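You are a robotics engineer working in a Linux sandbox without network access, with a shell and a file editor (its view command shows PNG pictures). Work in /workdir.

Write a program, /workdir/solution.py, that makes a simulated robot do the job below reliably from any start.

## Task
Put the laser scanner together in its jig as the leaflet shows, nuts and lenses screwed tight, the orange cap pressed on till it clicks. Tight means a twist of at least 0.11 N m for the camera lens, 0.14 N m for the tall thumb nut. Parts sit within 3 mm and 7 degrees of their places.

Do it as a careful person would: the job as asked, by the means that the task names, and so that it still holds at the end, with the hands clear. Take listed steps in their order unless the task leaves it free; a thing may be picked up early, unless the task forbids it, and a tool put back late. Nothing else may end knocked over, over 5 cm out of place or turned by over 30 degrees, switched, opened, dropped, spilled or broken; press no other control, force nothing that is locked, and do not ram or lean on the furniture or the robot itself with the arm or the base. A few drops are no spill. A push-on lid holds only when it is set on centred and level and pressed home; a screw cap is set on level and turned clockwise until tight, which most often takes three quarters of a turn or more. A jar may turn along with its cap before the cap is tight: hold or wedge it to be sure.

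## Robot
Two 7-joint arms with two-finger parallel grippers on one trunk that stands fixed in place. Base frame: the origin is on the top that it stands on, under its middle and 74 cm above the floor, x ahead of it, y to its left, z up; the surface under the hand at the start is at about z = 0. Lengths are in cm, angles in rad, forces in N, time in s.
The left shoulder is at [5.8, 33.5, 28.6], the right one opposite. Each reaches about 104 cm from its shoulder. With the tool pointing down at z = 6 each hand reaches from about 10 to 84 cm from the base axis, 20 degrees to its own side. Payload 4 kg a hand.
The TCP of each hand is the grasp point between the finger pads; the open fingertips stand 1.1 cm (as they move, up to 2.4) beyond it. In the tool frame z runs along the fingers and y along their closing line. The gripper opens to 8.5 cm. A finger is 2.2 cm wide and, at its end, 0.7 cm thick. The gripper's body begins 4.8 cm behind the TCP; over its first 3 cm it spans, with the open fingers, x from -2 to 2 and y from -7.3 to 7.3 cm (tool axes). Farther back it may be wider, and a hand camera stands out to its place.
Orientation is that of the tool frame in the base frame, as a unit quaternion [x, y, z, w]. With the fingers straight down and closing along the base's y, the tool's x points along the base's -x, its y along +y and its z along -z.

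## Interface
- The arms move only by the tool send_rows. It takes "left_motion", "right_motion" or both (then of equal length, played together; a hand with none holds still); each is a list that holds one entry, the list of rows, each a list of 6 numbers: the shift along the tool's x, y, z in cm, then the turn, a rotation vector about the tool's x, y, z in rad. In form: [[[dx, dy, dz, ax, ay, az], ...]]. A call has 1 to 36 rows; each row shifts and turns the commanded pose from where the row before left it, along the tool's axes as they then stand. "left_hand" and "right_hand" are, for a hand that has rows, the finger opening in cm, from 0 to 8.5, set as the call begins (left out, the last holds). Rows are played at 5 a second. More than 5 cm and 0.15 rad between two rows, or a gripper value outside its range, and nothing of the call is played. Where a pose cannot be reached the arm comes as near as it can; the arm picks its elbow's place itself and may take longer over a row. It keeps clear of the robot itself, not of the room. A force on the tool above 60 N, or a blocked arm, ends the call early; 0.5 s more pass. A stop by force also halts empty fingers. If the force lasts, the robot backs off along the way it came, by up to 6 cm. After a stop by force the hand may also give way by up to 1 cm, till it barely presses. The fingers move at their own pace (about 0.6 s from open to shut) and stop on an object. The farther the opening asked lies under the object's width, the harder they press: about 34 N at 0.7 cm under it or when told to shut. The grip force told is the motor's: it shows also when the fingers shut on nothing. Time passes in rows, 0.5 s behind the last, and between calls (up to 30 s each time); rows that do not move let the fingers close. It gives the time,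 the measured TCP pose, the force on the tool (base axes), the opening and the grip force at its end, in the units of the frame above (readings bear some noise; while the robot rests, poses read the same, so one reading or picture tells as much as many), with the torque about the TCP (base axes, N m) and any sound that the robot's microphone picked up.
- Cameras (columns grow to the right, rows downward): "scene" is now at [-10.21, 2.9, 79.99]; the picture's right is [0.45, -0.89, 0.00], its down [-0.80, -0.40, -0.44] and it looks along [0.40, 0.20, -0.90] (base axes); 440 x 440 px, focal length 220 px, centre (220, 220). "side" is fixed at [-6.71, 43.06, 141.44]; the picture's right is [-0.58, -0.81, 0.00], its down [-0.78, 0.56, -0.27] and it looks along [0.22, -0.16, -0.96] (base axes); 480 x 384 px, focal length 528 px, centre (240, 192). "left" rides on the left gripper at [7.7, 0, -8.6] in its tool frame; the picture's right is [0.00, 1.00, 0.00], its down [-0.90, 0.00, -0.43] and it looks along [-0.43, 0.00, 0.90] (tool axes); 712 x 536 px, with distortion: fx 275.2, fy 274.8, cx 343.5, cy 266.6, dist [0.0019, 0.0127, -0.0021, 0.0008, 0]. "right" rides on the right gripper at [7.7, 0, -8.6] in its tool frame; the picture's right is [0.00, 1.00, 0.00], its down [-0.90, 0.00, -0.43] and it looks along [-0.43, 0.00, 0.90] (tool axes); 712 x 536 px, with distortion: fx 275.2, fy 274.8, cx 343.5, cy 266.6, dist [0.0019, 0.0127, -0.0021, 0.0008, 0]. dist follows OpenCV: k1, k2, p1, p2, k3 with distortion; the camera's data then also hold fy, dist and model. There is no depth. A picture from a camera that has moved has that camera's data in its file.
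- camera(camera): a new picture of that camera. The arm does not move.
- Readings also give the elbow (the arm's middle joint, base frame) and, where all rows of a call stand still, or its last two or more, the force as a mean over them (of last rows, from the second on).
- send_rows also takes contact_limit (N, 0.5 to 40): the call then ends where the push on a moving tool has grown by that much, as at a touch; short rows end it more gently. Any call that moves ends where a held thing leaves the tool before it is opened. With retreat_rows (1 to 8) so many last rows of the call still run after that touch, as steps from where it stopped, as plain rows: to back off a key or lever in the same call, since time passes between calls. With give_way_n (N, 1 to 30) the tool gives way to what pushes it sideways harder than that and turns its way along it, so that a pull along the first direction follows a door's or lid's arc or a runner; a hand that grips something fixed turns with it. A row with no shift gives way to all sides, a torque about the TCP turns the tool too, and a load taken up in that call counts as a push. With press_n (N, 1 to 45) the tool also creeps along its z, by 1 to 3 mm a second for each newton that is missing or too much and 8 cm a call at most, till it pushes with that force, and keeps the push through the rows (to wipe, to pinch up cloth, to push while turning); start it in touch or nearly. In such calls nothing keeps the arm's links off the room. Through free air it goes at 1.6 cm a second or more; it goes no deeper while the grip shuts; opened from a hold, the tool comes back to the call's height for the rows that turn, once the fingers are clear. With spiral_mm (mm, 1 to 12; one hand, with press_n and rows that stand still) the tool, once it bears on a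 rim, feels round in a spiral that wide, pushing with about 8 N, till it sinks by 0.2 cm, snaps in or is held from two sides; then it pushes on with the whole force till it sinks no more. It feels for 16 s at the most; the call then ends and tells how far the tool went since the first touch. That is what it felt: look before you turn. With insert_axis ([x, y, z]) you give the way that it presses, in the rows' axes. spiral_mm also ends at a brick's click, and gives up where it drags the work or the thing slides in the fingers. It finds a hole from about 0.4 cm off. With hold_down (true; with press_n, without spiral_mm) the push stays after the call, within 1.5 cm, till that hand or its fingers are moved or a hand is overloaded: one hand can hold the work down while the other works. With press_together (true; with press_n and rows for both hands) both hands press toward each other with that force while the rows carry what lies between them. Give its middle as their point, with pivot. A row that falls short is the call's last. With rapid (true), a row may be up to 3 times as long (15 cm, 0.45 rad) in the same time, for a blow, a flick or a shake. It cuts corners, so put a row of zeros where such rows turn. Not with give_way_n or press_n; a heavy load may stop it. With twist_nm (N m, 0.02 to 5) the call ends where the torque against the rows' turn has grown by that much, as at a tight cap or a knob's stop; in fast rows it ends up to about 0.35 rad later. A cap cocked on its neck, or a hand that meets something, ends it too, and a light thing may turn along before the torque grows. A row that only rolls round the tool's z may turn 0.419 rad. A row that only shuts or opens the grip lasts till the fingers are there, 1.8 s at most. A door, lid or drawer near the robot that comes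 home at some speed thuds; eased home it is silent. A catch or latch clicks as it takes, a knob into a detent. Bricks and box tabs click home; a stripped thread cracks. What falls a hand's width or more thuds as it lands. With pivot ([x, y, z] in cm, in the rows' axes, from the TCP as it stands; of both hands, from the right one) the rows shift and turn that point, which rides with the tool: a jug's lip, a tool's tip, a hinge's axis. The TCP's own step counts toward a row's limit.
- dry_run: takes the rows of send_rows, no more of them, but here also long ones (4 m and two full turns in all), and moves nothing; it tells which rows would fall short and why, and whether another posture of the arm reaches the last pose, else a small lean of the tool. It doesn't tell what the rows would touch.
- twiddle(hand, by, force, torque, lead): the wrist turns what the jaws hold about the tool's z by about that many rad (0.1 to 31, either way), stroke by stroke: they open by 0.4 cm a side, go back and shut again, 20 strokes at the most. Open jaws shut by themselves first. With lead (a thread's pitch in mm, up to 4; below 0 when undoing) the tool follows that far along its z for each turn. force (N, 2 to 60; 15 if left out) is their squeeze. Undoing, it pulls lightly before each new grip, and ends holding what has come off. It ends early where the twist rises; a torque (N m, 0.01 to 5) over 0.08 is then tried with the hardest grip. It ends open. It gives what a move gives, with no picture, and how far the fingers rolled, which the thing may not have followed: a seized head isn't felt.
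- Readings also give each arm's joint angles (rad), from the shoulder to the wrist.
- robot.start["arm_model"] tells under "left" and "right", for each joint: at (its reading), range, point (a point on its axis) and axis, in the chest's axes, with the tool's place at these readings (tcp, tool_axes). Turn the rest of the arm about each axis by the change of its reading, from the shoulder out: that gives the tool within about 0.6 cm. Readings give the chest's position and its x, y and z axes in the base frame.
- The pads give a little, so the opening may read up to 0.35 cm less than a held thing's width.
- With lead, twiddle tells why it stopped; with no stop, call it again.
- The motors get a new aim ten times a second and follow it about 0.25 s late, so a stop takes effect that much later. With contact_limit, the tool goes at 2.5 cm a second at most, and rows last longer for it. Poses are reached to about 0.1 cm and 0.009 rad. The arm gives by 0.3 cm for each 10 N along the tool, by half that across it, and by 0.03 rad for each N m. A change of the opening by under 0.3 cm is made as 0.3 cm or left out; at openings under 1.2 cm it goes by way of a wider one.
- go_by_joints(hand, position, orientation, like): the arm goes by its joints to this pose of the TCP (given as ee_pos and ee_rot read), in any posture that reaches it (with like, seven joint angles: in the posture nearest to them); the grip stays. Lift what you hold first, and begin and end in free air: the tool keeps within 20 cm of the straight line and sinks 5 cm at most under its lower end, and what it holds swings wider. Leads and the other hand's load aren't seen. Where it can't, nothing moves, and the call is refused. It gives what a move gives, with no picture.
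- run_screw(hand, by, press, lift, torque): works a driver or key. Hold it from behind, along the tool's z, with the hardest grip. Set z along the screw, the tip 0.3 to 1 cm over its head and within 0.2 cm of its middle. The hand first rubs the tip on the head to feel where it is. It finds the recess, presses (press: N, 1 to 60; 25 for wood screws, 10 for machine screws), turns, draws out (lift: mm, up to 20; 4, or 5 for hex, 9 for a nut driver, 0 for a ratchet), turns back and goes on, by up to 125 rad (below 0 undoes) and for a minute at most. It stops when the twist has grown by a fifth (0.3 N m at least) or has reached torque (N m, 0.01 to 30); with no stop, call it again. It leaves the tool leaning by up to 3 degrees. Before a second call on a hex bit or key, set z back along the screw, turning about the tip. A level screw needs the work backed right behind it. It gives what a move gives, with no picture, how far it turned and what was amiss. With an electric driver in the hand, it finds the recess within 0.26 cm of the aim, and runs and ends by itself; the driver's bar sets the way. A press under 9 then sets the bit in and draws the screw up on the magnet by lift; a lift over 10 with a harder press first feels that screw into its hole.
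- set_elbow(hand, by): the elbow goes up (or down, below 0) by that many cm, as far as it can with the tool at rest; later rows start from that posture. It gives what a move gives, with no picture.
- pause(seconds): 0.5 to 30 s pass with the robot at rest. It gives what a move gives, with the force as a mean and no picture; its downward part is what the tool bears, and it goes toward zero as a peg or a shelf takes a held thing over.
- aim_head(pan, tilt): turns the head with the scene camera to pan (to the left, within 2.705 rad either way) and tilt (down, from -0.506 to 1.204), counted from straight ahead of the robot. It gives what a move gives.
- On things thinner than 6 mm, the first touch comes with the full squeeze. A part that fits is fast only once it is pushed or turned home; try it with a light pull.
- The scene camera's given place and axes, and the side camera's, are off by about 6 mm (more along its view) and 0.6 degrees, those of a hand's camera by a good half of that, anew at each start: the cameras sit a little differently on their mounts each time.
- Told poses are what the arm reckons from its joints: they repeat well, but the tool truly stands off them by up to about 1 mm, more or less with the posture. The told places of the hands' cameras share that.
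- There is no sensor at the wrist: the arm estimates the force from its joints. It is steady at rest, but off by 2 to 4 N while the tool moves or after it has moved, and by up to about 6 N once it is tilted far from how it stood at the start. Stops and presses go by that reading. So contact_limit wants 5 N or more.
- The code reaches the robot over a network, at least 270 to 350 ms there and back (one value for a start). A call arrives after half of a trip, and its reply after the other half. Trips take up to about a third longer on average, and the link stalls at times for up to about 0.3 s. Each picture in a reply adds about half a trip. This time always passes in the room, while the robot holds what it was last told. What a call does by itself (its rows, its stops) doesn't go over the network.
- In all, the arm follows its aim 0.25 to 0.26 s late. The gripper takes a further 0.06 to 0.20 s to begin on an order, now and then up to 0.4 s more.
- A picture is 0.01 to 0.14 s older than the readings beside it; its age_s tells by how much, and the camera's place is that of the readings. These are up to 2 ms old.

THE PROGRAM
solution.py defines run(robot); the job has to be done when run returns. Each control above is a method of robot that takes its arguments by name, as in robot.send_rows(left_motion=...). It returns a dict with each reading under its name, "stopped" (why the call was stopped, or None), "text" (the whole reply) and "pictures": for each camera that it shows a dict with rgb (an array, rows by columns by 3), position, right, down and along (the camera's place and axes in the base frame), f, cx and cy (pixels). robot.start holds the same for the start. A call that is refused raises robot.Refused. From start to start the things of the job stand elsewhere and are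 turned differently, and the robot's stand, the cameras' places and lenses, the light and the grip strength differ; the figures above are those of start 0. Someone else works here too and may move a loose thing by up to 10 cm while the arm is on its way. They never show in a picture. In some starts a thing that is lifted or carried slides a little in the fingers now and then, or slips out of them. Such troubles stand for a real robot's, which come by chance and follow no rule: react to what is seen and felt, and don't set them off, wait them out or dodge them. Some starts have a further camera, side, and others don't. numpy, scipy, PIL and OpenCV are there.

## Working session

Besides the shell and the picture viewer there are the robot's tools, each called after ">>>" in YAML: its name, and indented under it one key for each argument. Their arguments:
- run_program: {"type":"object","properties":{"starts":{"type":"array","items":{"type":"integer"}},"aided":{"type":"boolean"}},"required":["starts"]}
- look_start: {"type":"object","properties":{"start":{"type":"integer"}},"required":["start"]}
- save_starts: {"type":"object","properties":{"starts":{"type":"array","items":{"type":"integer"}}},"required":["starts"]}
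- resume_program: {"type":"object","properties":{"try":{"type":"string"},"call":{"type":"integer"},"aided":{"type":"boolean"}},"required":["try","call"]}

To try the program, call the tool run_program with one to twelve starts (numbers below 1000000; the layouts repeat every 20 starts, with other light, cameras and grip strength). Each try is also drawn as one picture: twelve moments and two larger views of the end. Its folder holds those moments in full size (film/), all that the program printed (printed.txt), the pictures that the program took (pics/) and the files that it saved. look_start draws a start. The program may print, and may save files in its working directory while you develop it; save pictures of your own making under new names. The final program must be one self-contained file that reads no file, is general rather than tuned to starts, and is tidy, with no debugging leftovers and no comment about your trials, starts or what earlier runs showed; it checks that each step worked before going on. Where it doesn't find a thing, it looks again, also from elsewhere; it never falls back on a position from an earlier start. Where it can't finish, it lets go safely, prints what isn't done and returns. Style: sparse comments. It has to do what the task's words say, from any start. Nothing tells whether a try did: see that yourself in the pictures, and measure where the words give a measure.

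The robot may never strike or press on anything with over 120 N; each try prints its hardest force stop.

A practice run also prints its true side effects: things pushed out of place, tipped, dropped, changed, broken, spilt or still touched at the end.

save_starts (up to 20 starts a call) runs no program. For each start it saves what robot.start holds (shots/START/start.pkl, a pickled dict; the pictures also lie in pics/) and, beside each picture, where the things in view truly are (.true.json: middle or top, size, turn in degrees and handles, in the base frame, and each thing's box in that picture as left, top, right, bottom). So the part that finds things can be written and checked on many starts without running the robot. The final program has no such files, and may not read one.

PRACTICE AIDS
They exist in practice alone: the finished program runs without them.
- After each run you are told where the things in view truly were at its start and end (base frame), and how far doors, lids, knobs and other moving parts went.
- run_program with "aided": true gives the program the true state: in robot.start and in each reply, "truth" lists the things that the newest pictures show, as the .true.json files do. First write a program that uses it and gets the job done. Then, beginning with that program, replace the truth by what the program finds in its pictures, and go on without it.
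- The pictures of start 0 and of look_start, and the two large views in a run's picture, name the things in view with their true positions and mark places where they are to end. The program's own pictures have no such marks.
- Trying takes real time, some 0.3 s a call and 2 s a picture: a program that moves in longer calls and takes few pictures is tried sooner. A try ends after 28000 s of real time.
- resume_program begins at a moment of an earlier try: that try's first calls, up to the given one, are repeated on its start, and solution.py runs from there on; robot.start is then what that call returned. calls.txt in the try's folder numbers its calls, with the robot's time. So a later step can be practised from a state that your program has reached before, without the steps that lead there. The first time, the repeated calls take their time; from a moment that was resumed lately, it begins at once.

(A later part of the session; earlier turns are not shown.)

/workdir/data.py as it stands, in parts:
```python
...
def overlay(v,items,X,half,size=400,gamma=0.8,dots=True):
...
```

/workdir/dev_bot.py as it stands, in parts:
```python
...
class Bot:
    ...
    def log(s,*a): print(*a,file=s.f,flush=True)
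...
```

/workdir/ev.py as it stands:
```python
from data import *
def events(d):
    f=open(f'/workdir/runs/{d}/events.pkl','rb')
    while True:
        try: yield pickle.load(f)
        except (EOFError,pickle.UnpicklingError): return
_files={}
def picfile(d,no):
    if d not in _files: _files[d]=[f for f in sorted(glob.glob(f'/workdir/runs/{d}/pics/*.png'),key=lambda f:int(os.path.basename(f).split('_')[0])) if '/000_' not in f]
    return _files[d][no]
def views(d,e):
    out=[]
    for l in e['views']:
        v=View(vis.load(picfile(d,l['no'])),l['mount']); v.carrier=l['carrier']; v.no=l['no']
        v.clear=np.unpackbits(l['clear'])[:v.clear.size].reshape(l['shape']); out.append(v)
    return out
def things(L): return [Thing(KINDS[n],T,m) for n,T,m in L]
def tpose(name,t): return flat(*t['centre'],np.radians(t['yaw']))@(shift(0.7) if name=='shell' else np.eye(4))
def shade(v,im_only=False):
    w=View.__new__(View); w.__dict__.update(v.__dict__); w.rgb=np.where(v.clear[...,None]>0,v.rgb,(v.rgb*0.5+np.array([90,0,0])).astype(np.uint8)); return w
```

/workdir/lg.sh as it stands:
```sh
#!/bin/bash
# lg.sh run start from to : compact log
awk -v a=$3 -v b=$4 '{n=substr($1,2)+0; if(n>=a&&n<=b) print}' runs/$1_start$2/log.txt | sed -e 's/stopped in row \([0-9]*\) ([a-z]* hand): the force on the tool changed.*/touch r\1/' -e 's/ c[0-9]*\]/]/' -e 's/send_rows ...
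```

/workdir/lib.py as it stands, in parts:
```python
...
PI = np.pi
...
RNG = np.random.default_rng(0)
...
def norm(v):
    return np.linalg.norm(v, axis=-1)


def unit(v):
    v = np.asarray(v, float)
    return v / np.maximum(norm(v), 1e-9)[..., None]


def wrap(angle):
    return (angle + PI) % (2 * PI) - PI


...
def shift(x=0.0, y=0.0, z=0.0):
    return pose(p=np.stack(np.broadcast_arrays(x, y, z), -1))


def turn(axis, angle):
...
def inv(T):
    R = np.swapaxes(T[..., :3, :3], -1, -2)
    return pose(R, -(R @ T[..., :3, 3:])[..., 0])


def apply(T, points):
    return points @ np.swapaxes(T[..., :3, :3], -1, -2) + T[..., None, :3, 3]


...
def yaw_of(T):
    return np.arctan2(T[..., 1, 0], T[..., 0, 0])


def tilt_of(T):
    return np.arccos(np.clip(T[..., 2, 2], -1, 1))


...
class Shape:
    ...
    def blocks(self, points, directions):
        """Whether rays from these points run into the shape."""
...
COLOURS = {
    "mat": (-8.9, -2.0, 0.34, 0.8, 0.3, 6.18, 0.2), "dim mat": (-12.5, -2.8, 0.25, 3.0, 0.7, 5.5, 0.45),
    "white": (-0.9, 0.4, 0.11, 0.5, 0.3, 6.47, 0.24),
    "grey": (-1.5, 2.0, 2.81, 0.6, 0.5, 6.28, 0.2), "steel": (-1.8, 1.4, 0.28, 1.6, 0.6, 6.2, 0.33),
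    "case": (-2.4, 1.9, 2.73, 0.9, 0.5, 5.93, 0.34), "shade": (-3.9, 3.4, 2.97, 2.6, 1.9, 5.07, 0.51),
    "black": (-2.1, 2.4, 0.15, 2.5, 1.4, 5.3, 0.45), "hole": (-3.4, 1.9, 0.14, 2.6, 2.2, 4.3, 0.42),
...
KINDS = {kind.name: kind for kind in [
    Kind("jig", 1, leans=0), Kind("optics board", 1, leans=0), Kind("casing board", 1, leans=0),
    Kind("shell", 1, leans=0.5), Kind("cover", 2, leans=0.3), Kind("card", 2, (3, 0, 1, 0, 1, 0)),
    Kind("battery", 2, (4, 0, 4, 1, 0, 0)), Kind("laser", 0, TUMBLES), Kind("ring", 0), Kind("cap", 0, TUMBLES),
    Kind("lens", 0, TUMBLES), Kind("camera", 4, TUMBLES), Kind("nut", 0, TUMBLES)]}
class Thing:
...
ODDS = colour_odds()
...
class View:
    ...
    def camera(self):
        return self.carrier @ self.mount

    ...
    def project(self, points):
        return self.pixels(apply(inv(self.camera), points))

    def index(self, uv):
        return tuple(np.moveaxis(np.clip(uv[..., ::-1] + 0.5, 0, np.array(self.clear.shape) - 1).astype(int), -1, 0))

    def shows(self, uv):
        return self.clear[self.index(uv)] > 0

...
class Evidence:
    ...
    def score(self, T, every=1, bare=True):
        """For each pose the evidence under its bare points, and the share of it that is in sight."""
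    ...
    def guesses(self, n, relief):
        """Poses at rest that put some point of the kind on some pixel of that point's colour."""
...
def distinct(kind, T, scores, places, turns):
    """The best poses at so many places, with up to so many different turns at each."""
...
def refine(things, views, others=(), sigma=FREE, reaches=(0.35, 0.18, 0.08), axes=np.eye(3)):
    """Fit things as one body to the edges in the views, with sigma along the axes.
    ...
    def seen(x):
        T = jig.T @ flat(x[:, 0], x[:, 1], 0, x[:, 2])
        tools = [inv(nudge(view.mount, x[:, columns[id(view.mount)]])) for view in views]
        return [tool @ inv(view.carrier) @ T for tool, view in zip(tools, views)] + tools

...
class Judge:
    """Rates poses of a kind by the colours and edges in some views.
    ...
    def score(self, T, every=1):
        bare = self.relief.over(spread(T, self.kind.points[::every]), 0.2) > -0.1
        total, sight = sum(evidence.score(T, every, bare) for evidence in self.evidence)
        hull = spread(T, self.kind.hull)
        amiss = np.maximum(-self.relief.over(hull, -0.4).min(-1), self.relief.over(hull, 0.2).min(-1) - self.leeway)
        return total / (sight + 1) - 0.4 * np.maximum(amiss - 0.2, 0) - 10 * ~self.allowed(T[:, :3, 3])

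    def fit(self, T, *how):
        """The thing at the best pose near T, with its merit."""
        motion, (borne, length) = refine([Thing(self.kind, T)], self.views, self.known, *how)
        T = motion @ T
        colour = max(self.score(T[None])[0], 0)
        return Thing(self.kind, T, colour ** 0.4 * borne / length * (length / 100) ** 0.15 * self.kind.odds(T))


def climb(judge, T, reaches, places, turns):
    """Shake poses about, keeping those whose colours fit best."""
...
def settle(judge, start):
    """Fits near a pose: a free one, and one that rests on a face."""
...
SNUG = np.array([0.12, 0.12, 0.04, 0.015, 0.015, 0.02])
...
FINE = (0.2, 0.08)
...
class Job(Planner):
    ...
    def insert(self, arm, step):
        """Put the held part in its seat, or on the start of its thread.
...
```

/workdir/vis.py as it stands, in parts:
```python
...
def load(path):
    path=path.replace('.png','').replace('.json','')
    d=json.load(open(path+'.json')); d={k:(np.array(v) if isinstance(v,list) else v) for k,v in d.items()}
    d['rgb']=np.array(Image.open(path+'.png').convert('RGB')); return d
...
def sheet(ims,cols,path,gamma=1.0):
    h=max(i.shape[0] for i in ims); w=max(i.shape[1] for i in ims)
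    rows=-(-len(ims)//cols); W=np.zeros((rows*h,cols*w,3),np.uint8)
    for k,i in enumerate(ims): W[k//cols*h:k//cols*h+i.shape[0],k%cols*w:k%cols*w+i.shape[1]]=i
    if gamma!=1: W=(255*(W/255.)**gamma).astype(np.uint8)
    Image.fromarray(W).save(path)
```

View /workdir/v/b.png

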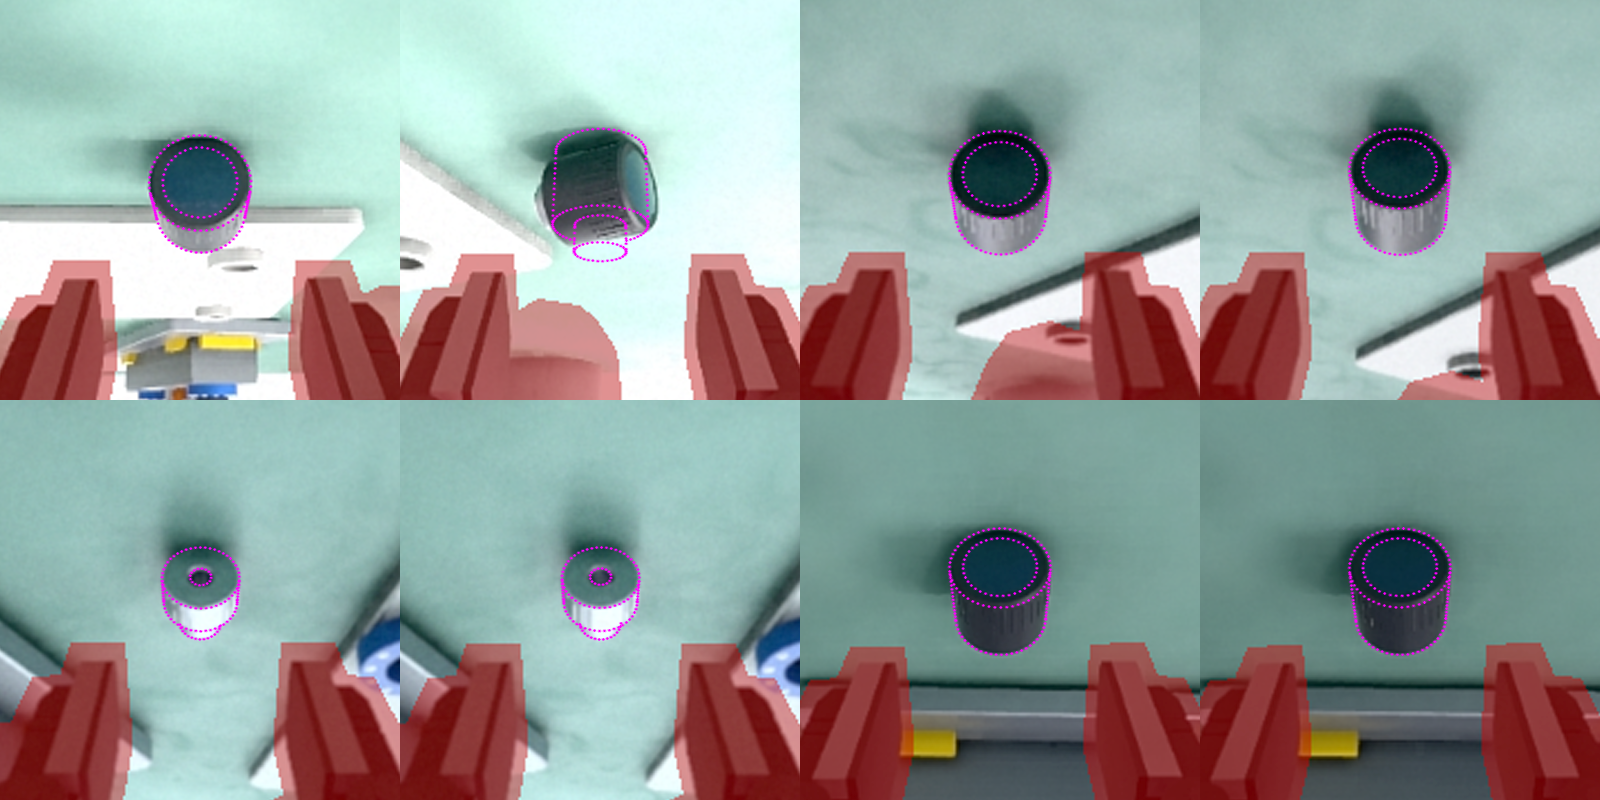

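```bash
cd /workdir && cat > t37.py <<'E'
from ev import *
import sys
d='015_start15'
ims=[]
for e in events(d):
    if e['what']=='find' and 'nut' in e['names']:
        print(e['n'],e['names'],len(e['views']),[(n,T[:3,3].round(1).tolist(),round(m,2)) for n,T,m in e['result'] if n=='nut'])
        if len(e['views'])>5: last=e
print(last['truth']['nut'])
X=np.array([53.4,-19.7,1.1])
for v in views(d,last):
    uv=v.project(X[None])[0]
    if 0<uv[0]<712 and 0<uv[1]<536: ims.append(overlay(shade(v),[],X,14,400))
vis.sheet(ims,4,'v/b.png')
E
python t37.py; grep room runs/015_start15/log.txt
```

```text
44 ['camera', 'camera', 'nut', 'nut', 'lens', 'lens'] 15 [('nut', [30.7, -23.6, 2.0], np.float64(0.39))]
44 ['camera', 'nut'] 15 []
224 ['camera', 'lens', 'nut'] 3 []
254 ['camera', 'lens', 'nut'] 3 []
317 ['nut', 'lens'] 3 [('nut', [30.8, -23.3, 1.9], np.float64(0.57))]
368 ['nut', 'lens', 'lens'] 9 []
368 ['nut'] 9 []
388 ['nut', 'lens', 'lens'] 9 []
388 ['nut'] 9 []
410 ['nut', 'lens', 'lens'] 9 []
410 ['nut'] 9 []
430 ['nut', 'lens', 'lens'] 9 []
430 ['nut'] 9 []
452 ['nut', 'lens', 'lens'] 9 []
452 ['nut'] 9 []
473 ['nut', 'lens', 'lens'] 9 []
473 ['nut'] 9 []
[{'name': 'tall thumb nut', 'centre': [38.2, 20.7, 6.2], 'size': [2.2, 2.2, 2.3], 'yaw': -22.0, 'tilt': 0, 'foot_top_z': [5.1, 7.4]}, {'name': 'tall thumb nut', 'centre': [53.4, -19.7, 1.1], 'size': [2.2, 2.2, 2.3], 'yaw': 89.0, 'tilt': 90, 'foot_top_z': [-0.3, 2.4]}]
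[4 t4 c3]   room 76 -52 86 [53.5 20.   0. ] [62.3, 18.2, 13.3]
[28 t62 c5]   room 76 -52 86 [53.5 17.   0. ] [62.3, 18.2, 13.3]
```

View /workdir/v/b.png

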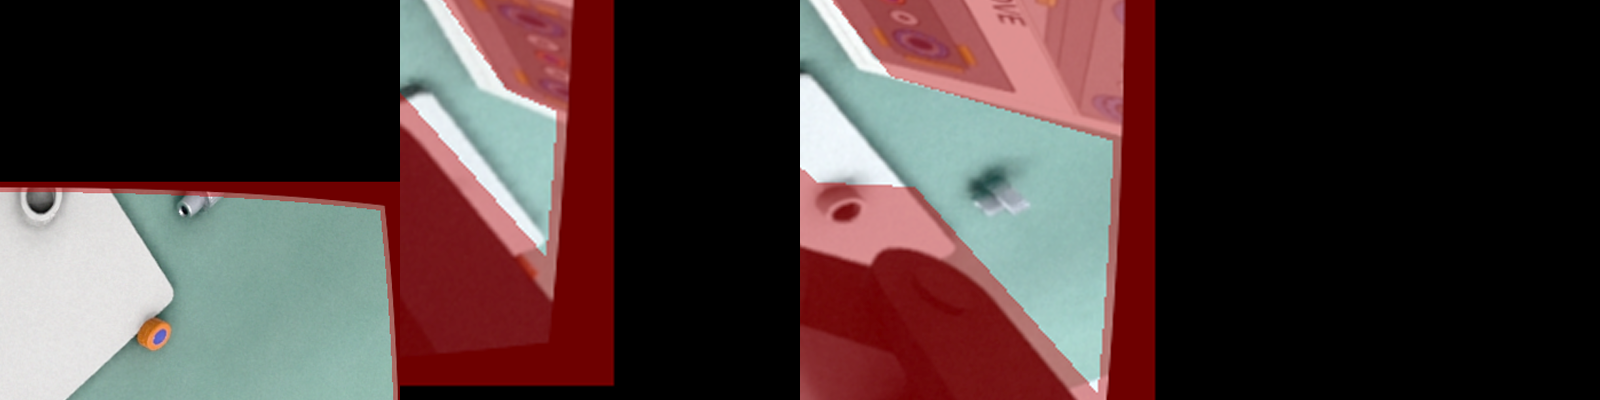

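```bash
cd /workdir && cat > t37.py <<'E'
from ev import *
import sys
d='015_start15'
ims=[]
X=np.array([53.4,-19.7,1.1]); kind=KINDS['nut']
done=set()
for e in events(d):
    if e['what']=='find' and 'nut' in e['names'] and len(e['views'])>5 and e['n'] not in done:
        done.add(e['n'])
        V=views(d,e); seen=[v for v in V if v.shows(v.project(X[None]))[0]]
        J=Judge(kind,V,things(e['known']))
        best=[]
        for a in np.arange(0,360,20):
            T=shift(*X)@turn('z',np.radians(a))@turn('y',PI/2)
            best+=settle(J,T)
        b=max(best,key=lambda t:t.merit)
        print(e['n'],len(seen),'merit %.2f'%b.merit,'col %.2f'%J.score(b.T[None])[0],refine([b],V,J.known,SNUG,FINE)[1],b.place,b.T[:3,2],[round(norm(v.camera[:3,3]-X)) for v in seen])
        for v in seen[:4]: ims.append(overlay(shade(v),[(kind.shape,b.T)],X,4,200))
vis.sheet(ims,8,'v/b.png')
E
python t37.py
```

```text
44 2 merit 0.38 col 0.28 [ 97.64 183.05] [ 53.46 -19.56   1.03] [ 1.   -0.08  0.  ] [39, 31]
368 1 merit 0.34 col 0.23 [52.73 92.31] [ 53.32 -19.49   1.03] [1.   0.03 0.  ] [31]
388 2 merit 0.28 col 0.21 [ 61.23 132.79] [ 53.32 -19.68   1.03] [ 0.92 -0.38 -0.  ] [32, 37]
410 3 merit 0.32 col 0.28 [ 89.21 201.92] [ 53.43 -19.58   1.03] [ 1.   -0.06  0.  ] [43, 29, 42]
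430 2 merit 0.38 col 0.33 [ 67.85 129.6 ] [ 53.52 -19.67   1.05] [1.   0.01 0.  ] [36, 29]
452 4 merit 0.30 col 0.22 [121.78 281.44] [ 53.43 -19.46   1.08] [ 0.97 -0.24  0.  ] [63, 47, 37, 43]
473 2 merit 0.23 col 0.17 [42.95 99.57] [ 53.5  -19.6    1.03] [ 0.99  0.17 -0.  ] [33, 63]
```

View /workdir/v/b.png

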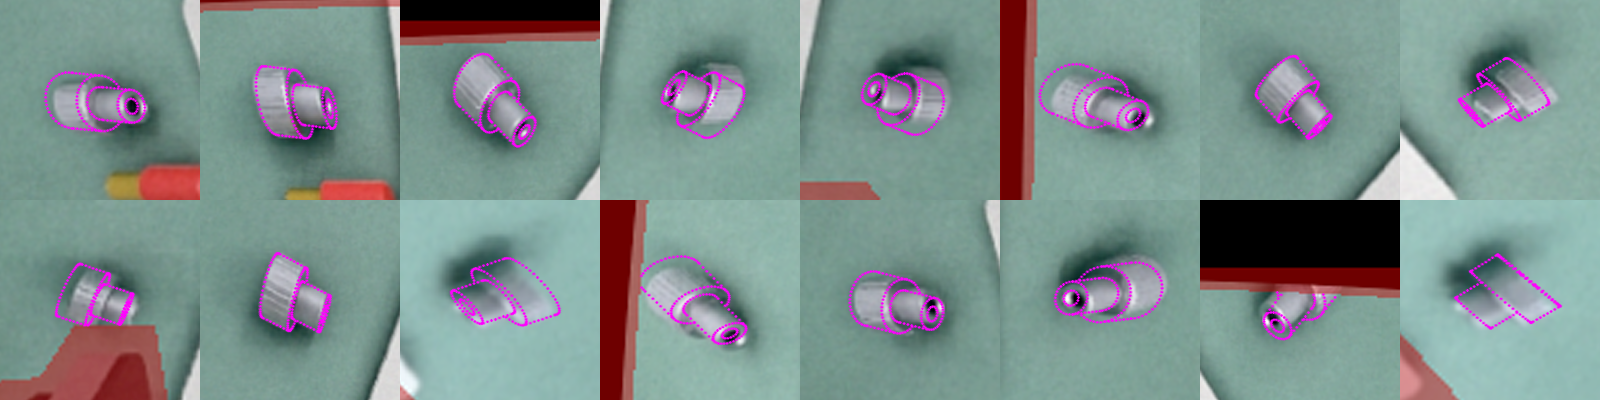

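```bash
cd /workdir && cat > t38.py <<'E'
from ev import *
import sys
d='015_start15'
ims=[]
X=np.array([53.4,-19.7,1.1]); kind=KINDS['nut']
for e in events(d):
    if e['what']=='find' and e['names']==['nut'] and e['n'] in (368,430):
        V=views(d,e); known=things(e['known'])
        allowed=lambda p:(p[:,0]>0)&(p[:,0]<75)&(p[:,1]>-52)&(p[:,1]<86)
        J=Judge(kind,V,known,allowed)
        T=np.concatenate([ev.guesses(6000//len(V),J.relief) for ev in J.evidence])
        sc=J.score(T,4)
        near=norm(T[:,:3,3]-X)<1.5
        print('guesses near',near.sum(),'best',sc[near].max() if near.any() else None)
        D=distinct(kind,T,sc,16,1)
        print([(t[:3,3].round(0).tolist(),round(float(s),2)) for t,s in zip(D,J.score(D))])
        st=climb(J,T,np.geomspace(0.3+kind.shape.radius/6,0.08,12),4,4)
        D=np.array(st)[::4]
        for t in D:
            print(t[:3,3],J.score(t[None]))
            vs=sorted([v for v in V if v.shows(v.project(t[None,:3,3]))[0]],key=lambda v:norm(v.camera[:3,3]-t[:3,3]))
            ims.append(overlay(shade(vs[0]),[(kind.shape,t)],t[:3,3],6,300))
vis.sheet(ims,4,'v/b.png')
E
python t38.py
```

```text
guesses near 125 best 0.29191964864730835
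[([12.0, 85.0, 1.0], 0.55), ([16.0, 85.0, 1.0], 0.49), ([14.0, 86.0, 1.0], 0.51), ([20.0, 85.0, 1.0], 0.5), ([27.0, 85.0, 1.0], 0.49), ([18.0, 85.0, 1.0], 0.49), ([24.0, 85.0, 1.0], 0.47), ([29.0, 86.0, 1.0], 0.48), ([75.0, 49.0, 1.0], 0.4), ([31.0, 85.0, 1.0], 0.42), ([68.0, 84.0, 1.0], 0.37), ([75.0, 55.0, 1.0], 0.4), ([65.0, 84.0, 1.0], 0.42), ([70.0, 85.0, 1.0], 0.39), ([7.0, 86.0, 1.0], 0.4), ([66.0, 85.0, 1.0], 0.38)]
[11.54 85.41  1.14] [0.59]
[17.87 85.43  1.05] [0.54]
[27.14 85.42  1.13] [0.53]
[20.16 85.54  1.11] [0.53]
guesses near 84 best 0.3282461166381836
[([39.0, 85.0, 1.0], 0.49), ([21.0, 85.0, 1.0], 0.51), ([10.0, 85.0, 1.0], 0.47), ([36.0, 85.0, 1.0], 0.49), ([75.0, -33.0, 1.0], 0.47), ([14.0, 86.0, 1.0], 0.48), ([27.0, 85.0, 1.0], 0.45), ([23.0, 85.0, 1.0], 0.44), ([75.0, -36.0, 1.0], 0.46), ([33.0, 85.0, 1.0], 0.43), ([8.0, 86.0, 1.0], 0.46), ([31.0, 85.0, 1.0], 0.47), ([15.0, 85.0, 1.0], 0.45), ([19.0, 85.0, 1.0], 0.45), ([5.0, 85.0, 1.0], 0.44), ([41.0, 85.0, 1.0], 0.45)]
[15.96 85.15  1.63] [0.57]
[34.93 84.8   1.09] [0.55]
[40.06 84.65  1.18] [0.55]
[21.03 85.09  1.08] [0.5]
```

View /workdir/v/b.png

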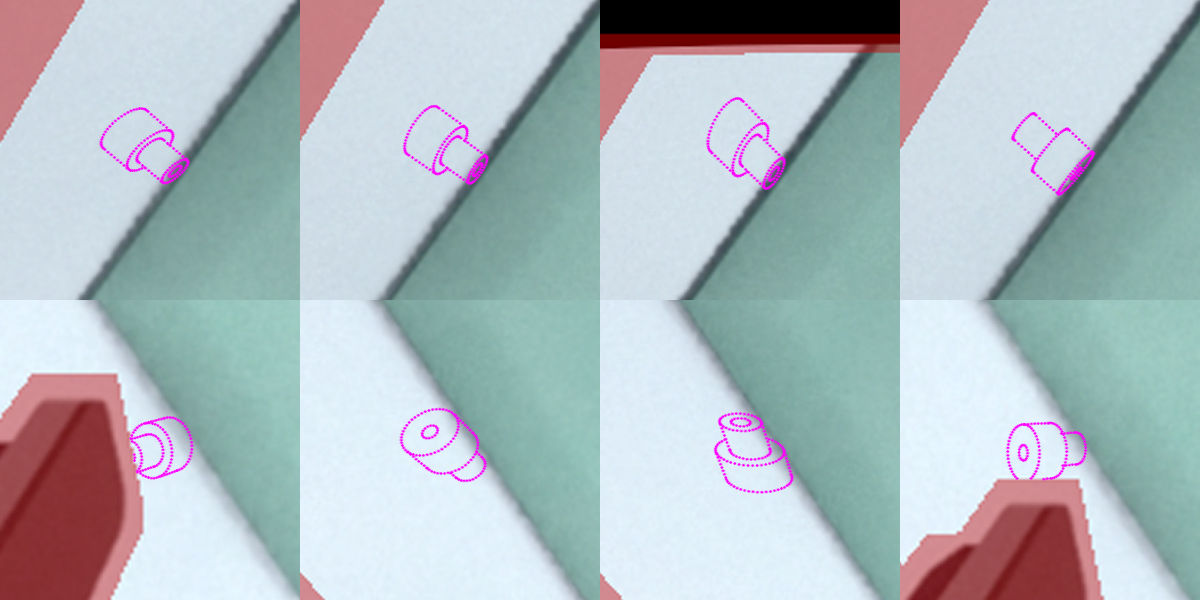

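```bash
cd /workdir && ls runs | grep -E '^01[345]' | tr '\n' ' '; cat > t39.py <<'E'
from ev import *
import sys,collections
stat=collections.Counter()
for p in sorted(glob.glob('runs/01[45]_start*')):
    d=os.path.basename(p)
    for e in events(d):
        if e['what']=='find' and len(e['views'])<=3:
            for n,T,m in e['result']:
                ts=e['now'].get(n) or []
                if not ts: print(d,e['n'],n,'no truth',T[:3,3],round(m,2)); continue
                t=min(ts,key=lambda t:norm(tpose(n,t)[:3,3]-T[:3,3])); err=norm(tpose(n,t)[:3,3]-T[:3,3])
                tilt=np.degrees(tilt_of(T)); dt=abs(tilt-t['tilt'])
                if n=='battery': dt=min(dt,abs(180-tilt-t['tilt']))
                dy=abs(np.degrees(wrap(yaw_of(T)-np.radians(t['yaw'])))) if n=='shell' else 0
                bad=err>0.6 or dt>12 or dy>10
                stat[n,round(t['tilt']/90),bad]+=1
                if bad: print(d,e['n'],n,T[:3,3].round(1),'m %.2f err %.2f tilt %.0f true %d dyaw %.0f'%(m,err,tilt,t['tilt'],dy))
print(sorted(stat.items()))
E
python t39.py
```

```text
013_start17 013_start18 013_start5 014_start0 014_start1 014_start11 014_start17 014_start18 014_start3 014_start4 014_start5 014_start7 014_start9 015_start10 015_start12 015_start13 015_start14 015_start15 015_start16 015_start19 015_start2 015_start6 015_start8 014_start4 114 battery [21.8 60.5  2. ] m 0.60 err 0.33 tilt 12 true 0 dyaw 0
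015_start8 625 lens [ 30.  -19.    1.7] m 0.31 err 0.36 tilt 180 true 90 dyaw 0
015_start8 671 lens [ 29.9 -19.1   1.7] m 0.27 err 0.39 tilt 180 true 90 dyaw 0
[(('battery', 0, False), 15), (('battery', 0, np.True_), 1), (('battery', 1, False), 15), (('battery', 2, False), 4), (('camera', 0, False), 41), (('camera', 1, False), 9), (('cap', 0, False), 11), (('cap', 1, False), 3), (('cap', 2, False), 3), (('card', 0, False), 21), (('card', 1, False), 5), (('cover', 0, False), 17), (('laser', 0, False), 24), (('laser', 1, False), 9), (('lens', 0, False), 9), (('lens', 1, False), 16), (('lens', 1, np.True_), 2), (('nut', 0, False), 27), (('nut', 1, False), 10), (('nut', 2, False), 1), (('ring', 0, False), 18), (('shell', 0, np.False_), 35)]
```

```bash
cd /workdir && ./lg.sh 015 16 28 135 170 | grep -v 'right_hand\|left_hand' | head -70
```

```text
[28 t62] room 72 -57 80 [49.5 11. 0. ] [57.7, 10.8, 13.3]
[28 t62] find [jig] pics 9
[28 t62] 0.65 jig [32.15 12.64 1.2 ] tilt 0 | true tilt 0 err [0.25 0.34 -0. ] dyaw -179.8
[44 t121] find [shell, cover] pics 15
[44 t121] 0.97 cover [29.99 39.2 1.77] tilt 0 | true tilt 0 err [-0.01 0.1 -0.13] dyaw -0.2
[44 t121] 0.77 shell [43.77 47.95 3.54] tilt 19 | true tilt 18 err [0.05 0.11 -0.06] dyaw -0.4
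[44 t121] find [optics board, casing board] pics 15
[44 t121] 1.07 casing board [31.02 39.17 0.75] tilt 0 | true tilt 0 err [0.02 0.07 -0.05] dyaw -0.3
[44 t121] 1.02 optics board [31.14 -17.62 0.96] tilt 0 | true tilt 0 err [-0.06 -0.02 -0.04] dyaw -0.5
[44 t121] find [card, battery] pics 15
[44 t121] 0.73 battery [15.2 45.88 0.37] tilt 89 | true tilt 90 err [0. -0.02 -0.13] dyaw 0.5
[44 t121] 0.46 card [21.1 33.57 2. ] tilt 0 | true tilt 0 err [-0. 0.07 -0.1 ] dyaw -0.3
[44 t121] find [laser, ring, ring, cap] pics 15
[44 t121] 0.95 ring [30.5 -22.52 1.22] tilt 0 | true tilt 0 err [0. -0.02 -0.08]
[44 t121] 0.76 ring [17.88 -22.43 1.3 ] tilt 21 | true tilt 22 err [-0.02 -0.03 0.1 ]
[44 t121] 0.51 cap [16.91 -8.95 1.05] tilt 90 | true tilt 90 err [0.01 0.05 0.05]
[44 t121] 0.51 laser [23.78 -29.12 3.01] tilt 2 | true tilt 0 err [-0.02 0.08 0.11]
[44 t121] find [camera, camera, nut, nut, lens, lens] pics 15
[44 t121] 0.73 lens [26.11 -10.8 2.41] tilt 0 | true tilt 0 err [0.01 -0. -0.09]
[44 t121] 0.68 lens [36.28 -16.47 2.41] tilt 0 | true tilt 0 err [-0.02 0.03 -0.09]
[44 t121] 0.59 camera [40.85 -6.14 2.74] tilt 2 | true tilt 0 err [0.15 0.06 -0.16] dyaw -1.5
[44 t121] 0.53 camera [19.3 -28.54 2.87] tilt 0 | true tilt 0 err [-0. -0.04 -0.03] dyaw -0.3
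[44 t121] find [nut, nut] pics 15
[44 t121] jig jig [31.92 12.41 1.2 ] tilt 0 | true tilt 0 err [0.02 0.11 -0. ] dyaw -179.7
[44 t121] mount [-0.07 -0.08 -0.48] [-0.29 -0.28 -0.37]
[44 t121] mount [-0.3 0.4 -0.07] [-0.06 0.61 0.21]
[44 t121] === attempt shell 0
[44 t121] plan left w5.8 play 1.4 cost 2.3 lean 19 hold [-0. -0. -0.12] seat
[50 t160] find [shell] pics [17, 18, 19]
[50 t160] 0.85 shell [43.77 47.97 3.62] tilt 19 | true tilt 18 err [0.04 0.13 0.02] dyaw -0.5
[50 t160] plan left w5.8 play 1.4 cost 2.2 lean 19 hold [-0. -0. -0.26] seat
[50 t160] pick
[53 t168] fit pick 0.67 pics [20] moved [-0.03 -0.01 -0.02] 0.5deg shell [43.74 47.96 3.6 ] tilt 18 | true tilt 18 err [0.01 0.12 -0. ] dyaw -0.5
[54 t170] . left {contact_limit: 20} p [44.84 48.14 7.19] F [-1.6 -1.9 0.5] w 7.24 g 0.1 
[55 t172] . left {contact_limit: 8} p [43.54 47.85 3.38] F [-1.5 0.9 0.8] w 7.24 g 0.0 
[57 t176] insert
[60 t187] . left {contact_limit: 20} p [31.88 12.32 7.69] F [-0.5 -0.6 0. ] w 5.8 g 33.4 
[61 t189] . left {contact_limit: 20} p [31.95 12.29 5.96] F [-0.3 0.2 -0.5] w 5.8 g 32.9 
[62 t189] held moved [0.01 0.02 0.05] [0. -0. 0.] shell [31.97 12.39 6.12] tilt 0 | true tilt 0 err [0.02 0.17 -0.08] dyaw 0.2
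[62 t189] align dz -0.04 moved [0.03 0.08] jig [31.95 12.48 1.2 ] tilt 0 | true tilt 0 err [0.05 0.18 -0. ] dyaw -179.8
[63 t191] . left {contact_limit: 10} p [31.89 12.36 5.03] F [0.5 0.1 -0.9] w 5.8 g 33.0 
[64 t194] . left {contact_limit: 5} p [31.94 12.35 4.42] F [2. -0.7 -0.9] w 5.8 g 32.9 STOP touch r7
[65 t195] . left {contact_limit: 5} p [31.96 12.34 4.39] F [-0.9 0.2 -0.7] w 5.8 g 33.0 STOP touch r3
[65 t195] lower stopped 0.59 above
[66 t197] . left {press_n: 8} p [31.96 12.35 4.15] F [-1.4 -0.2 7.4] w 5.8 g 32.7 
[67 t214] . left {press_n: 8, spiral_mm: 4} p [31.92 12.27 4.11] F [-0.8 0.1 7.4] w 5.8 g 33.2 the left tool went since the first touch: [-0.04, -0.08, -0.02]
[70 t219] . left {contact_limit: 20} p [32.21 12.08 10.04] F [0.3 -2.4 0.3] w 6.64 g 0.0 
[77 t229] align dz -0.05 moved [0.01 -0.06] jig [31.96 12.42 1.2 ] tilt 0 | true tilt 0 err [0.06 0.12 -0. ] dyaw -179.7
[77 t229] fit review 0.55 pics [22, 23, 24] moved [-0.09 0.07 0.09] 1.2deg shell [31.87 12.49 4.09] tilt 1 | true tilt 2 err [0.13 0.17 -0.31] dyaw 0.7
[77 t229] fit review 0.67 pics [22, 23, 24] moved [-0.09 0.05 -0.15] 1.3deg shell [31.88 12.47 4.55] tilt 1 | true tilt 2 err [0.14 0.15 0.15] dyaw -0.5
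[77 t229] verdict False 
[77 t229] !!! SETBACK Setback the shell is not in its place @ [assemble, advance]
[77 t229] === attempt shell 0
[83 t242] find [shell] pics [25, 26, 27]
[83 t242] 0.72 shell [31.81 12.45 4.33] tilt 2 | true tilt 2 err [0.07 0.13 -0.07] dyaw 0.0
[83 t242] plan left w5.8 play 1.4 cost 1.6 lean 2 hold [-0. -0. -0.26] seat
[89 t252] find [shell] pics [28, 29, 30]
[89 t252] 0.72 shell [31.82 12.46 4.38] tilt 2 | true tilt 2 err [0.08 0.14 -0.02] dyaw 0.0
[89 t252] plan left w5.8 play 1.4 cost 1.7 lean 2 hold [-0. -0. -0.26] seat
[89 t252] pick
[92 t262] fit pick 0.55 pics [31] moved [-0.02 0.02 -0.03] 0.1deg shell [31.81 12.48 4.34] tilt 2 | true tilt 2 err [0.06 0.15 -0.06] dyaw 0.0
[93 t264] . left {contact_limit: 20} p [31.62 12.45 8.09] F [0.6 -0.7 3.1] w 7.24 g 0.0 
[94 t267] . left {contact_limit: 8} p [31.8 12.31 4.14] F [-0.8 -1.5 -0.5] w 7.24 g 0.1 
[96 t270] insert
[99 t274] . left {contact_limit: 20} p [31.98 12.29 5.99] F [0.4 -0.6 0.7] w 5.8 g 32.9 
[100 t274] held moved [-0.01 0.01 0. ] [-0. -1. 0.] shell [31.98 12.39 6.23] tilt 1 | true tilt 1 err [0.04 0.16 -0.07] dyaw -0.2
[100 t274] align dz -0.04 moved [-0.03 0.05] jig [31.94 12.47 1.2 ] tilt 0 | true tilt 0 err [0.04 0.17 -0. ] dyaw -179.8
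[101 t277] . left {contact_limit: 10} p [31.93 12.36 4.91] F [0.1 -0.8 -0.6] w 5.8 g 32.5 
[102 t279] . left {contact_limit: 5} p [31.98 12.36 4.48] F [-0.8 -0.7 0.3] w 5.8 g 33.1 STOP touch r6
[103 t281] . left {contact_limit: 5} p [31.88 12.34 4.15] F [0.3 -1.2 0.8] w 5.8 g 32.9 STOP touch r5
```

```bash
cd /workdir
cat > t40.py <<'E'
from ev import *
rows=[]
names=list(COLOURS)
for p in sorted(glob.glob('runs/01[45]_start*')):
    d=os.path.basename(p)
    for e in events(d):
        L=[]
        if e['what']=='find' and len(e['views'])<=3:
            L=[(n,T) for n,T,m in e['result'] if m>0.33]; known=e['known']
        elif e['what']=='fit pick':
            n=e['name']; ts=e['now'].get(n) or []
            if ts and min(norm(tpose(n,t)[:3,3]-e['T'][:3,3]) for t in ts)<0.3: L=[(n,e['T'])]; known=e['known']
        if not L: continue
        for v in views(d,e):
            for n,T in L:
                k=KINDS[n]; sk=k.skin; idx=RNG.choice(len(sk),500,p=sk[:,6]/sk[:,6].sum()); s=sk[idx]
                eye=(inv(T)@v.camera)[:3,3]; dirs=unit(eye-s[:,:3]); cos=(dirs*s[:,3:6]).sum(1)
                ok=(cos>0.2)&~k.shape.blocks(s[:,:3]+0.02*s[:,3:6],dirs)
                P=apply(T,s[:,:3]); uv=v.project(P); ok&=v.shows(uv)
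                for m,U,_ in known:
                    if norm(U[:3,3]-T[:3,3])<22:
                        Q=apply(inv(U),P); ok&=~KINDS[m].shape.blocks(Q,unit((inv(U)@v.camera)[:3,3]-Q))
                ok&=RNG.random(500)<cos
                c=v.codes[v.index(uv[ok])]; nz=s[ok,3:6]@T[2,:3]
                rows.append(np.c_[k.paint[idx][ok],nz,c,np.full(ok.sum(),list(KINDS).index(n)),np.full(ok.sum(),T[2,2])])
np.save('cache/coldata.npy',np.concatenate(rows))
E
time python t40.py; python - <<'E'
import sys; sys.path.insert(0,'/workdir')
from ev import *
R=np.load('/workdir/cache/coldata.npy'); names=list(COLOURS)
A=1.5*np.sinh((np.arange(56)-27.5)/6.2)
for c,n in enumerate(names):
    for lab,m in (('top',R[:,1]>0.5),('side',(R[:,1]<=0.5))):
        r=R[(R[:,0]==c)&m]
        if len(r)<100: continue
        code=r[:,2].astype(int); a,b,l=A[code//32//56],A[code//32%56],3.85+code%32/10
        o=ODDS[c,code]
        print(f'{n:7s}{lab:5s}{len(r):6d} a',np.percentile(a,[10,50,90]).round(1),'b',np.percentile(b,[10,50,90]).round(1),'l',np.percentile(l,[10,50,90]).round(1),'ev %.2f'%np.tanh(o/2+0.15).mean(),COLOURS[n][:2])
E
```

```text
steel  top   16364 a [-2.8 -1.5 -0.4] b [0.6 1.9 2.8] l [5.8 6.4 6.6] ev 0.60 (-1.8, 1.4)
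steel  side   9031 a [-10.7  -2.8  -0.6] b [-1.5  0.6  1.5] l [5.6 6.1 6.4] ev 0.31 (-1.8, 1.4)
case   top    9340 a [-3.3 -2.3 -1.2] b [1.5 2.3 2.8] l [6.  6.1 6.2] ev 0.86 (-2.4, 1.9)
case   side   1885 a [-10.7  -3.9  -1.9] b [0.1 2.3 7.7] l [4.4 5.2 6. ] ev 0.02 (-2.4, 1.9)
shade  top    7621 a [-12.6  -3.3  -1.2] b [0.9 2.8 5.5] l [4.4 5.2 5.8] ev 0.62 (-3.9, 3.4)
shade  side    991 a [-7.7 -3.9 -1.2] b [1.9 5.5 9.1] l [4.  4.4 5. ] ev 0.83 (-3.9, 3.4)
black  top    8160 a [-5.5 -1.9 -0.4] b [1.2 2.8 5.5] l [5.  5.4 5.8] ev 0.76 (-2.1, 2.4)
black  side   6797 a [-14.8  -3.9  -0.4] b [-1.5  2.3  7.7] l [4.  5.  5.4] ev 0.44 (-2.1, 2.4)
hole   top     792 a [-12.6  -3.9   0.1] b [-2.8  1.5  4.7] l [3.8 4.2 5.2] ev 0.67 (-3.4, 1.9)
navy   top    1347 a [-7.7 -3.9 -1.9] b [ 7.7 17.4 24. ] l [5.  5.2 5.6] ev 0.85 (-3.4, 12.3)
navy   side    575 a [-24.  -20.4 -14.8] b [ 0.4  6.5 10.7] l [4.6 5.  5.2] ev -1.00 (-3.4, 12.3)
card   top    4638 a [-33.2 -24.   -7.7] b [-20.4 -14.8  -6.5] l [5.6 5.8 6.2] ev 0.65 (-19.9, -10.6)
card   side   2851 a [-33.2 -24.  -10.7] b [-17.4 -12.6  -6.5] l [4.8 5.2 5.6] ev 0.88 (-19.9, -10.6)
green  top     519 a [-33.2 -28.2 -20.4] b [-20.4 -17.4 -12.6] l [5.6 5.8 6.1] ev 0.96 (-29.9, -17.4)
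green  side    371 a [-45.8 -33.2 -14.8] b [-28.2 -20.4  -5.5] l [4.4 5.  5.6] ev 0.58 (-29.9, -17.4)
teal   top   11563 a [-28.2 -24.  -14.8] b [0.9 1.2 1.9] l [6.  6.1 6.2] ev 0.97 (-23.4, 1.4)
teal   side   4875 a [-33.2 -28.2 -14.8] b [-0.6  0.9  1.9] l [5.  5.4 5.8] ev 0.84 (-23.4, 1.4)
brass  top    2674 a [0.9 5.5 7.7] b [-24.  -14.8  -3.3] l [5.6 6.1 6.4] ev 0.82 (4.8, -18.2)
brass  side   1860 a [-5.5  6.5 17.4] b [-33.2 -20.4 -12.6] l [5.2 5.6 6.1] ev 0.71 (4.8, -18.2)
orange top    4663 a [ 9.1 17.4 28.2] b [-17.4 -10.7   1.2] l [5.8 6.2 6.2] ev 0.82 (20.3, -12.2)
orange side   2336 a [ 9.1 20.4 28.2] b [-24.  -17.4  -6.5] l [5.2 5.6 6. ] ev 0.72 (20.3, -12.2)
violet top    1151 a [-5.5 -2.3  6.5] b [20.4 33.2 39. ] l [5.8 5.8 6.1] ev 0.89 (0.0, 29.5)
violet side    122 a [-12.6  -4.7   9.1] b [ 6.5 24.  33.2] l [5.2 5.4 5.8] ev 0.13 (0.0, 29.5)
red    top    3262 a [17.4 33.2 45.8] b [-6.5 -0.9  0.1] l [5.4 6.  6.2] ev 0.78 (35.2, -1.1)
red    side   2945 a [14.8 33.2 45.8] b [-4.7 -1.5 -0.1] l [5.4 5.6 6. ] ev 0.83 (35.2, -1.1)
blue   top    7485 a [-14.8  -9.1  -2.8] b [ 5.5 20.4 24. ] l [5.8 6.2 6.6] ev 0.86 (-9.4, 18.2)
blue   side   2017 a [-20.4 -12.6  -6.1] b [11.8 24.  28.2] l [5.  5.4 5.8] ev 0.65 (-9.4, 18.2)
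real	1m1.138s
user	0m55.892s
sys	0m1.428s
```

```bash
cd /workdir && cat > t41.py <<'E'
from ev import *
from scipy.optimize import minimize
R=np.load('/workdir/cache/coldata.npy'); names=list(COLOURS)
A=1.5*np.sinh((np.arange(56)-27.5)/6.2)
def dens(p,a,b,light):
    a0,b0,slant,length,width,level,scatter=p
    z=(a-a0+1j*(b-b0))*np.exp(-1j*slant)
    return (1+((z.real/length)**2+(z.imag/width)**2)/4)**-3/abs(length*width)*(1+((light-level)/scatter)**2/8)**-4.5/abs(scatter)
for n,p0 in (('navy',(-20,6,1.2,4,2.5,5,0.3)),('black',(-12,1,0.3,5,3,4.6,0.5)),('steel',(-6,-0.3,0.3,3,0.7,5.9,0.3)),('violet',(-8,20,1.5,6,3,5.4,0.3))):
    r=R[(R[:,0]==names.index(n))&(R[:,1]<0.5)]
    code=r[:,2].astype(int); a,b,l=A[code//32//56],A[code//32%56],3.85+code%32/10
    base=dens(COLOURS[n],a,b,l)*0.5+0.05*dens(COLOURS['dim mat'],a,b,l)+1e-5
    res=minimize(lambda p:-np.log(base+0.45*dens(p,a,b,l)).mean(),p0,method='Nelder-Mead',options=dict(maxiter=4000))
    print(n,res.x.round(2),res.fun,-np.log(base*2).mean())
rows=[]
for p in sorted(glob.glob('runs/01[45]_start*')):
    d=os.path.basename(p)
    for e in events(d):
        if e['what']=='fit pick':
            v=views(d,e)[0]; n=e['name']; kind=KINDS[n]
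            J=Judge(kind,[v],things(e['known'])); r=J.fit(e['T'],SNUG,FINE); bl=refine([Thing(kind,e['T'])],[v],J.known,SNUG,FINE)[1]
            ts=e['now'].get(n) or []; err=min([norm(tpose(n,t)[:3,3]-r.place) for t in ts]+[99])
            rows.append((round(bl[0]/bl[1],2),n,round(r.merit,2),round(err,2),d[2:],e['n']))
rows.sort()
for r in rows[:28]: print(*r)
print([r for r in rows if r[3]>0.45 and r not in rows[:28]],len(rows))
E
python t41.py
```

```text
navy [-21.63   6.34   1.69   3.79   2.84   4.97   0.19] 3.555425209074451 10.477327739980685
black [-7.3   3.51  0.6   6.67  1.86  4.56  0.36] 3.344704864215313 4.273425898605511
steel [-8.1  -0.45  0.22  3.19  0.48  5.79  0.18] 0.9649888261940213 1.4626112422267439
violet [-5.34 25.02  2.31 10.74  2.86  5.4   0.19] 4.644130106777471 7.547006559523121
0.08 camera 0.0 3.16 4_start18 213
0.09 camera 0.0 6.66 4_start1 272
0.28 camera 0.15 0.19 4_start7 217
0.29 lens 0.15 0.37 5_start8 628
0.32 lens 0.12 0.49 5_start8 675
0.42 camera 0.26 0.11 4_start0 310
0.46 cap 0.19 0.07 4_start11 445
0.48 nut 0.27 0.31 4_start7 354
0.49 battery 0.39 0.31 5_start10 141
0.49 camera 0.28 0.15 5_start19 184
0.49 laser 0.18 0.19 4_start0 246
0.49 lens 0.35 0.2 5_start19 461
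0.5 cap 0.21 0.25 4_start11 466
0.5 nut 0.31 0.18 5_start19 283
0.5 nut 0.33 0.15 4_start4 316
0.5 nut 0.34 0.08 4_start11 297
0.51 camera 0.36 0.16 5_start10 259
0.51 nut 0.1 0.3 4_start7 344
0.52 camera 0.23 0.11 5_start8 258
0.52 laser 0.34 0.22 5_start16 472
0.52 lens 0.36 0.12 4_start4 521
0.53 lens 0.35 0.21 4_start4 597
0.54 nut 0.0 0.22 5_start12 442
0.54 shell 0.52 0.12 4_start4 54
0.55 camera 0.18 0.08 5_start10 313
0.55 camera 0.36 0.17 4_start0 276
0.55 cap 0.38 0.16 4_start4 467
0.56 camera 0.27 0.06 4_start11 206
[] 270
```

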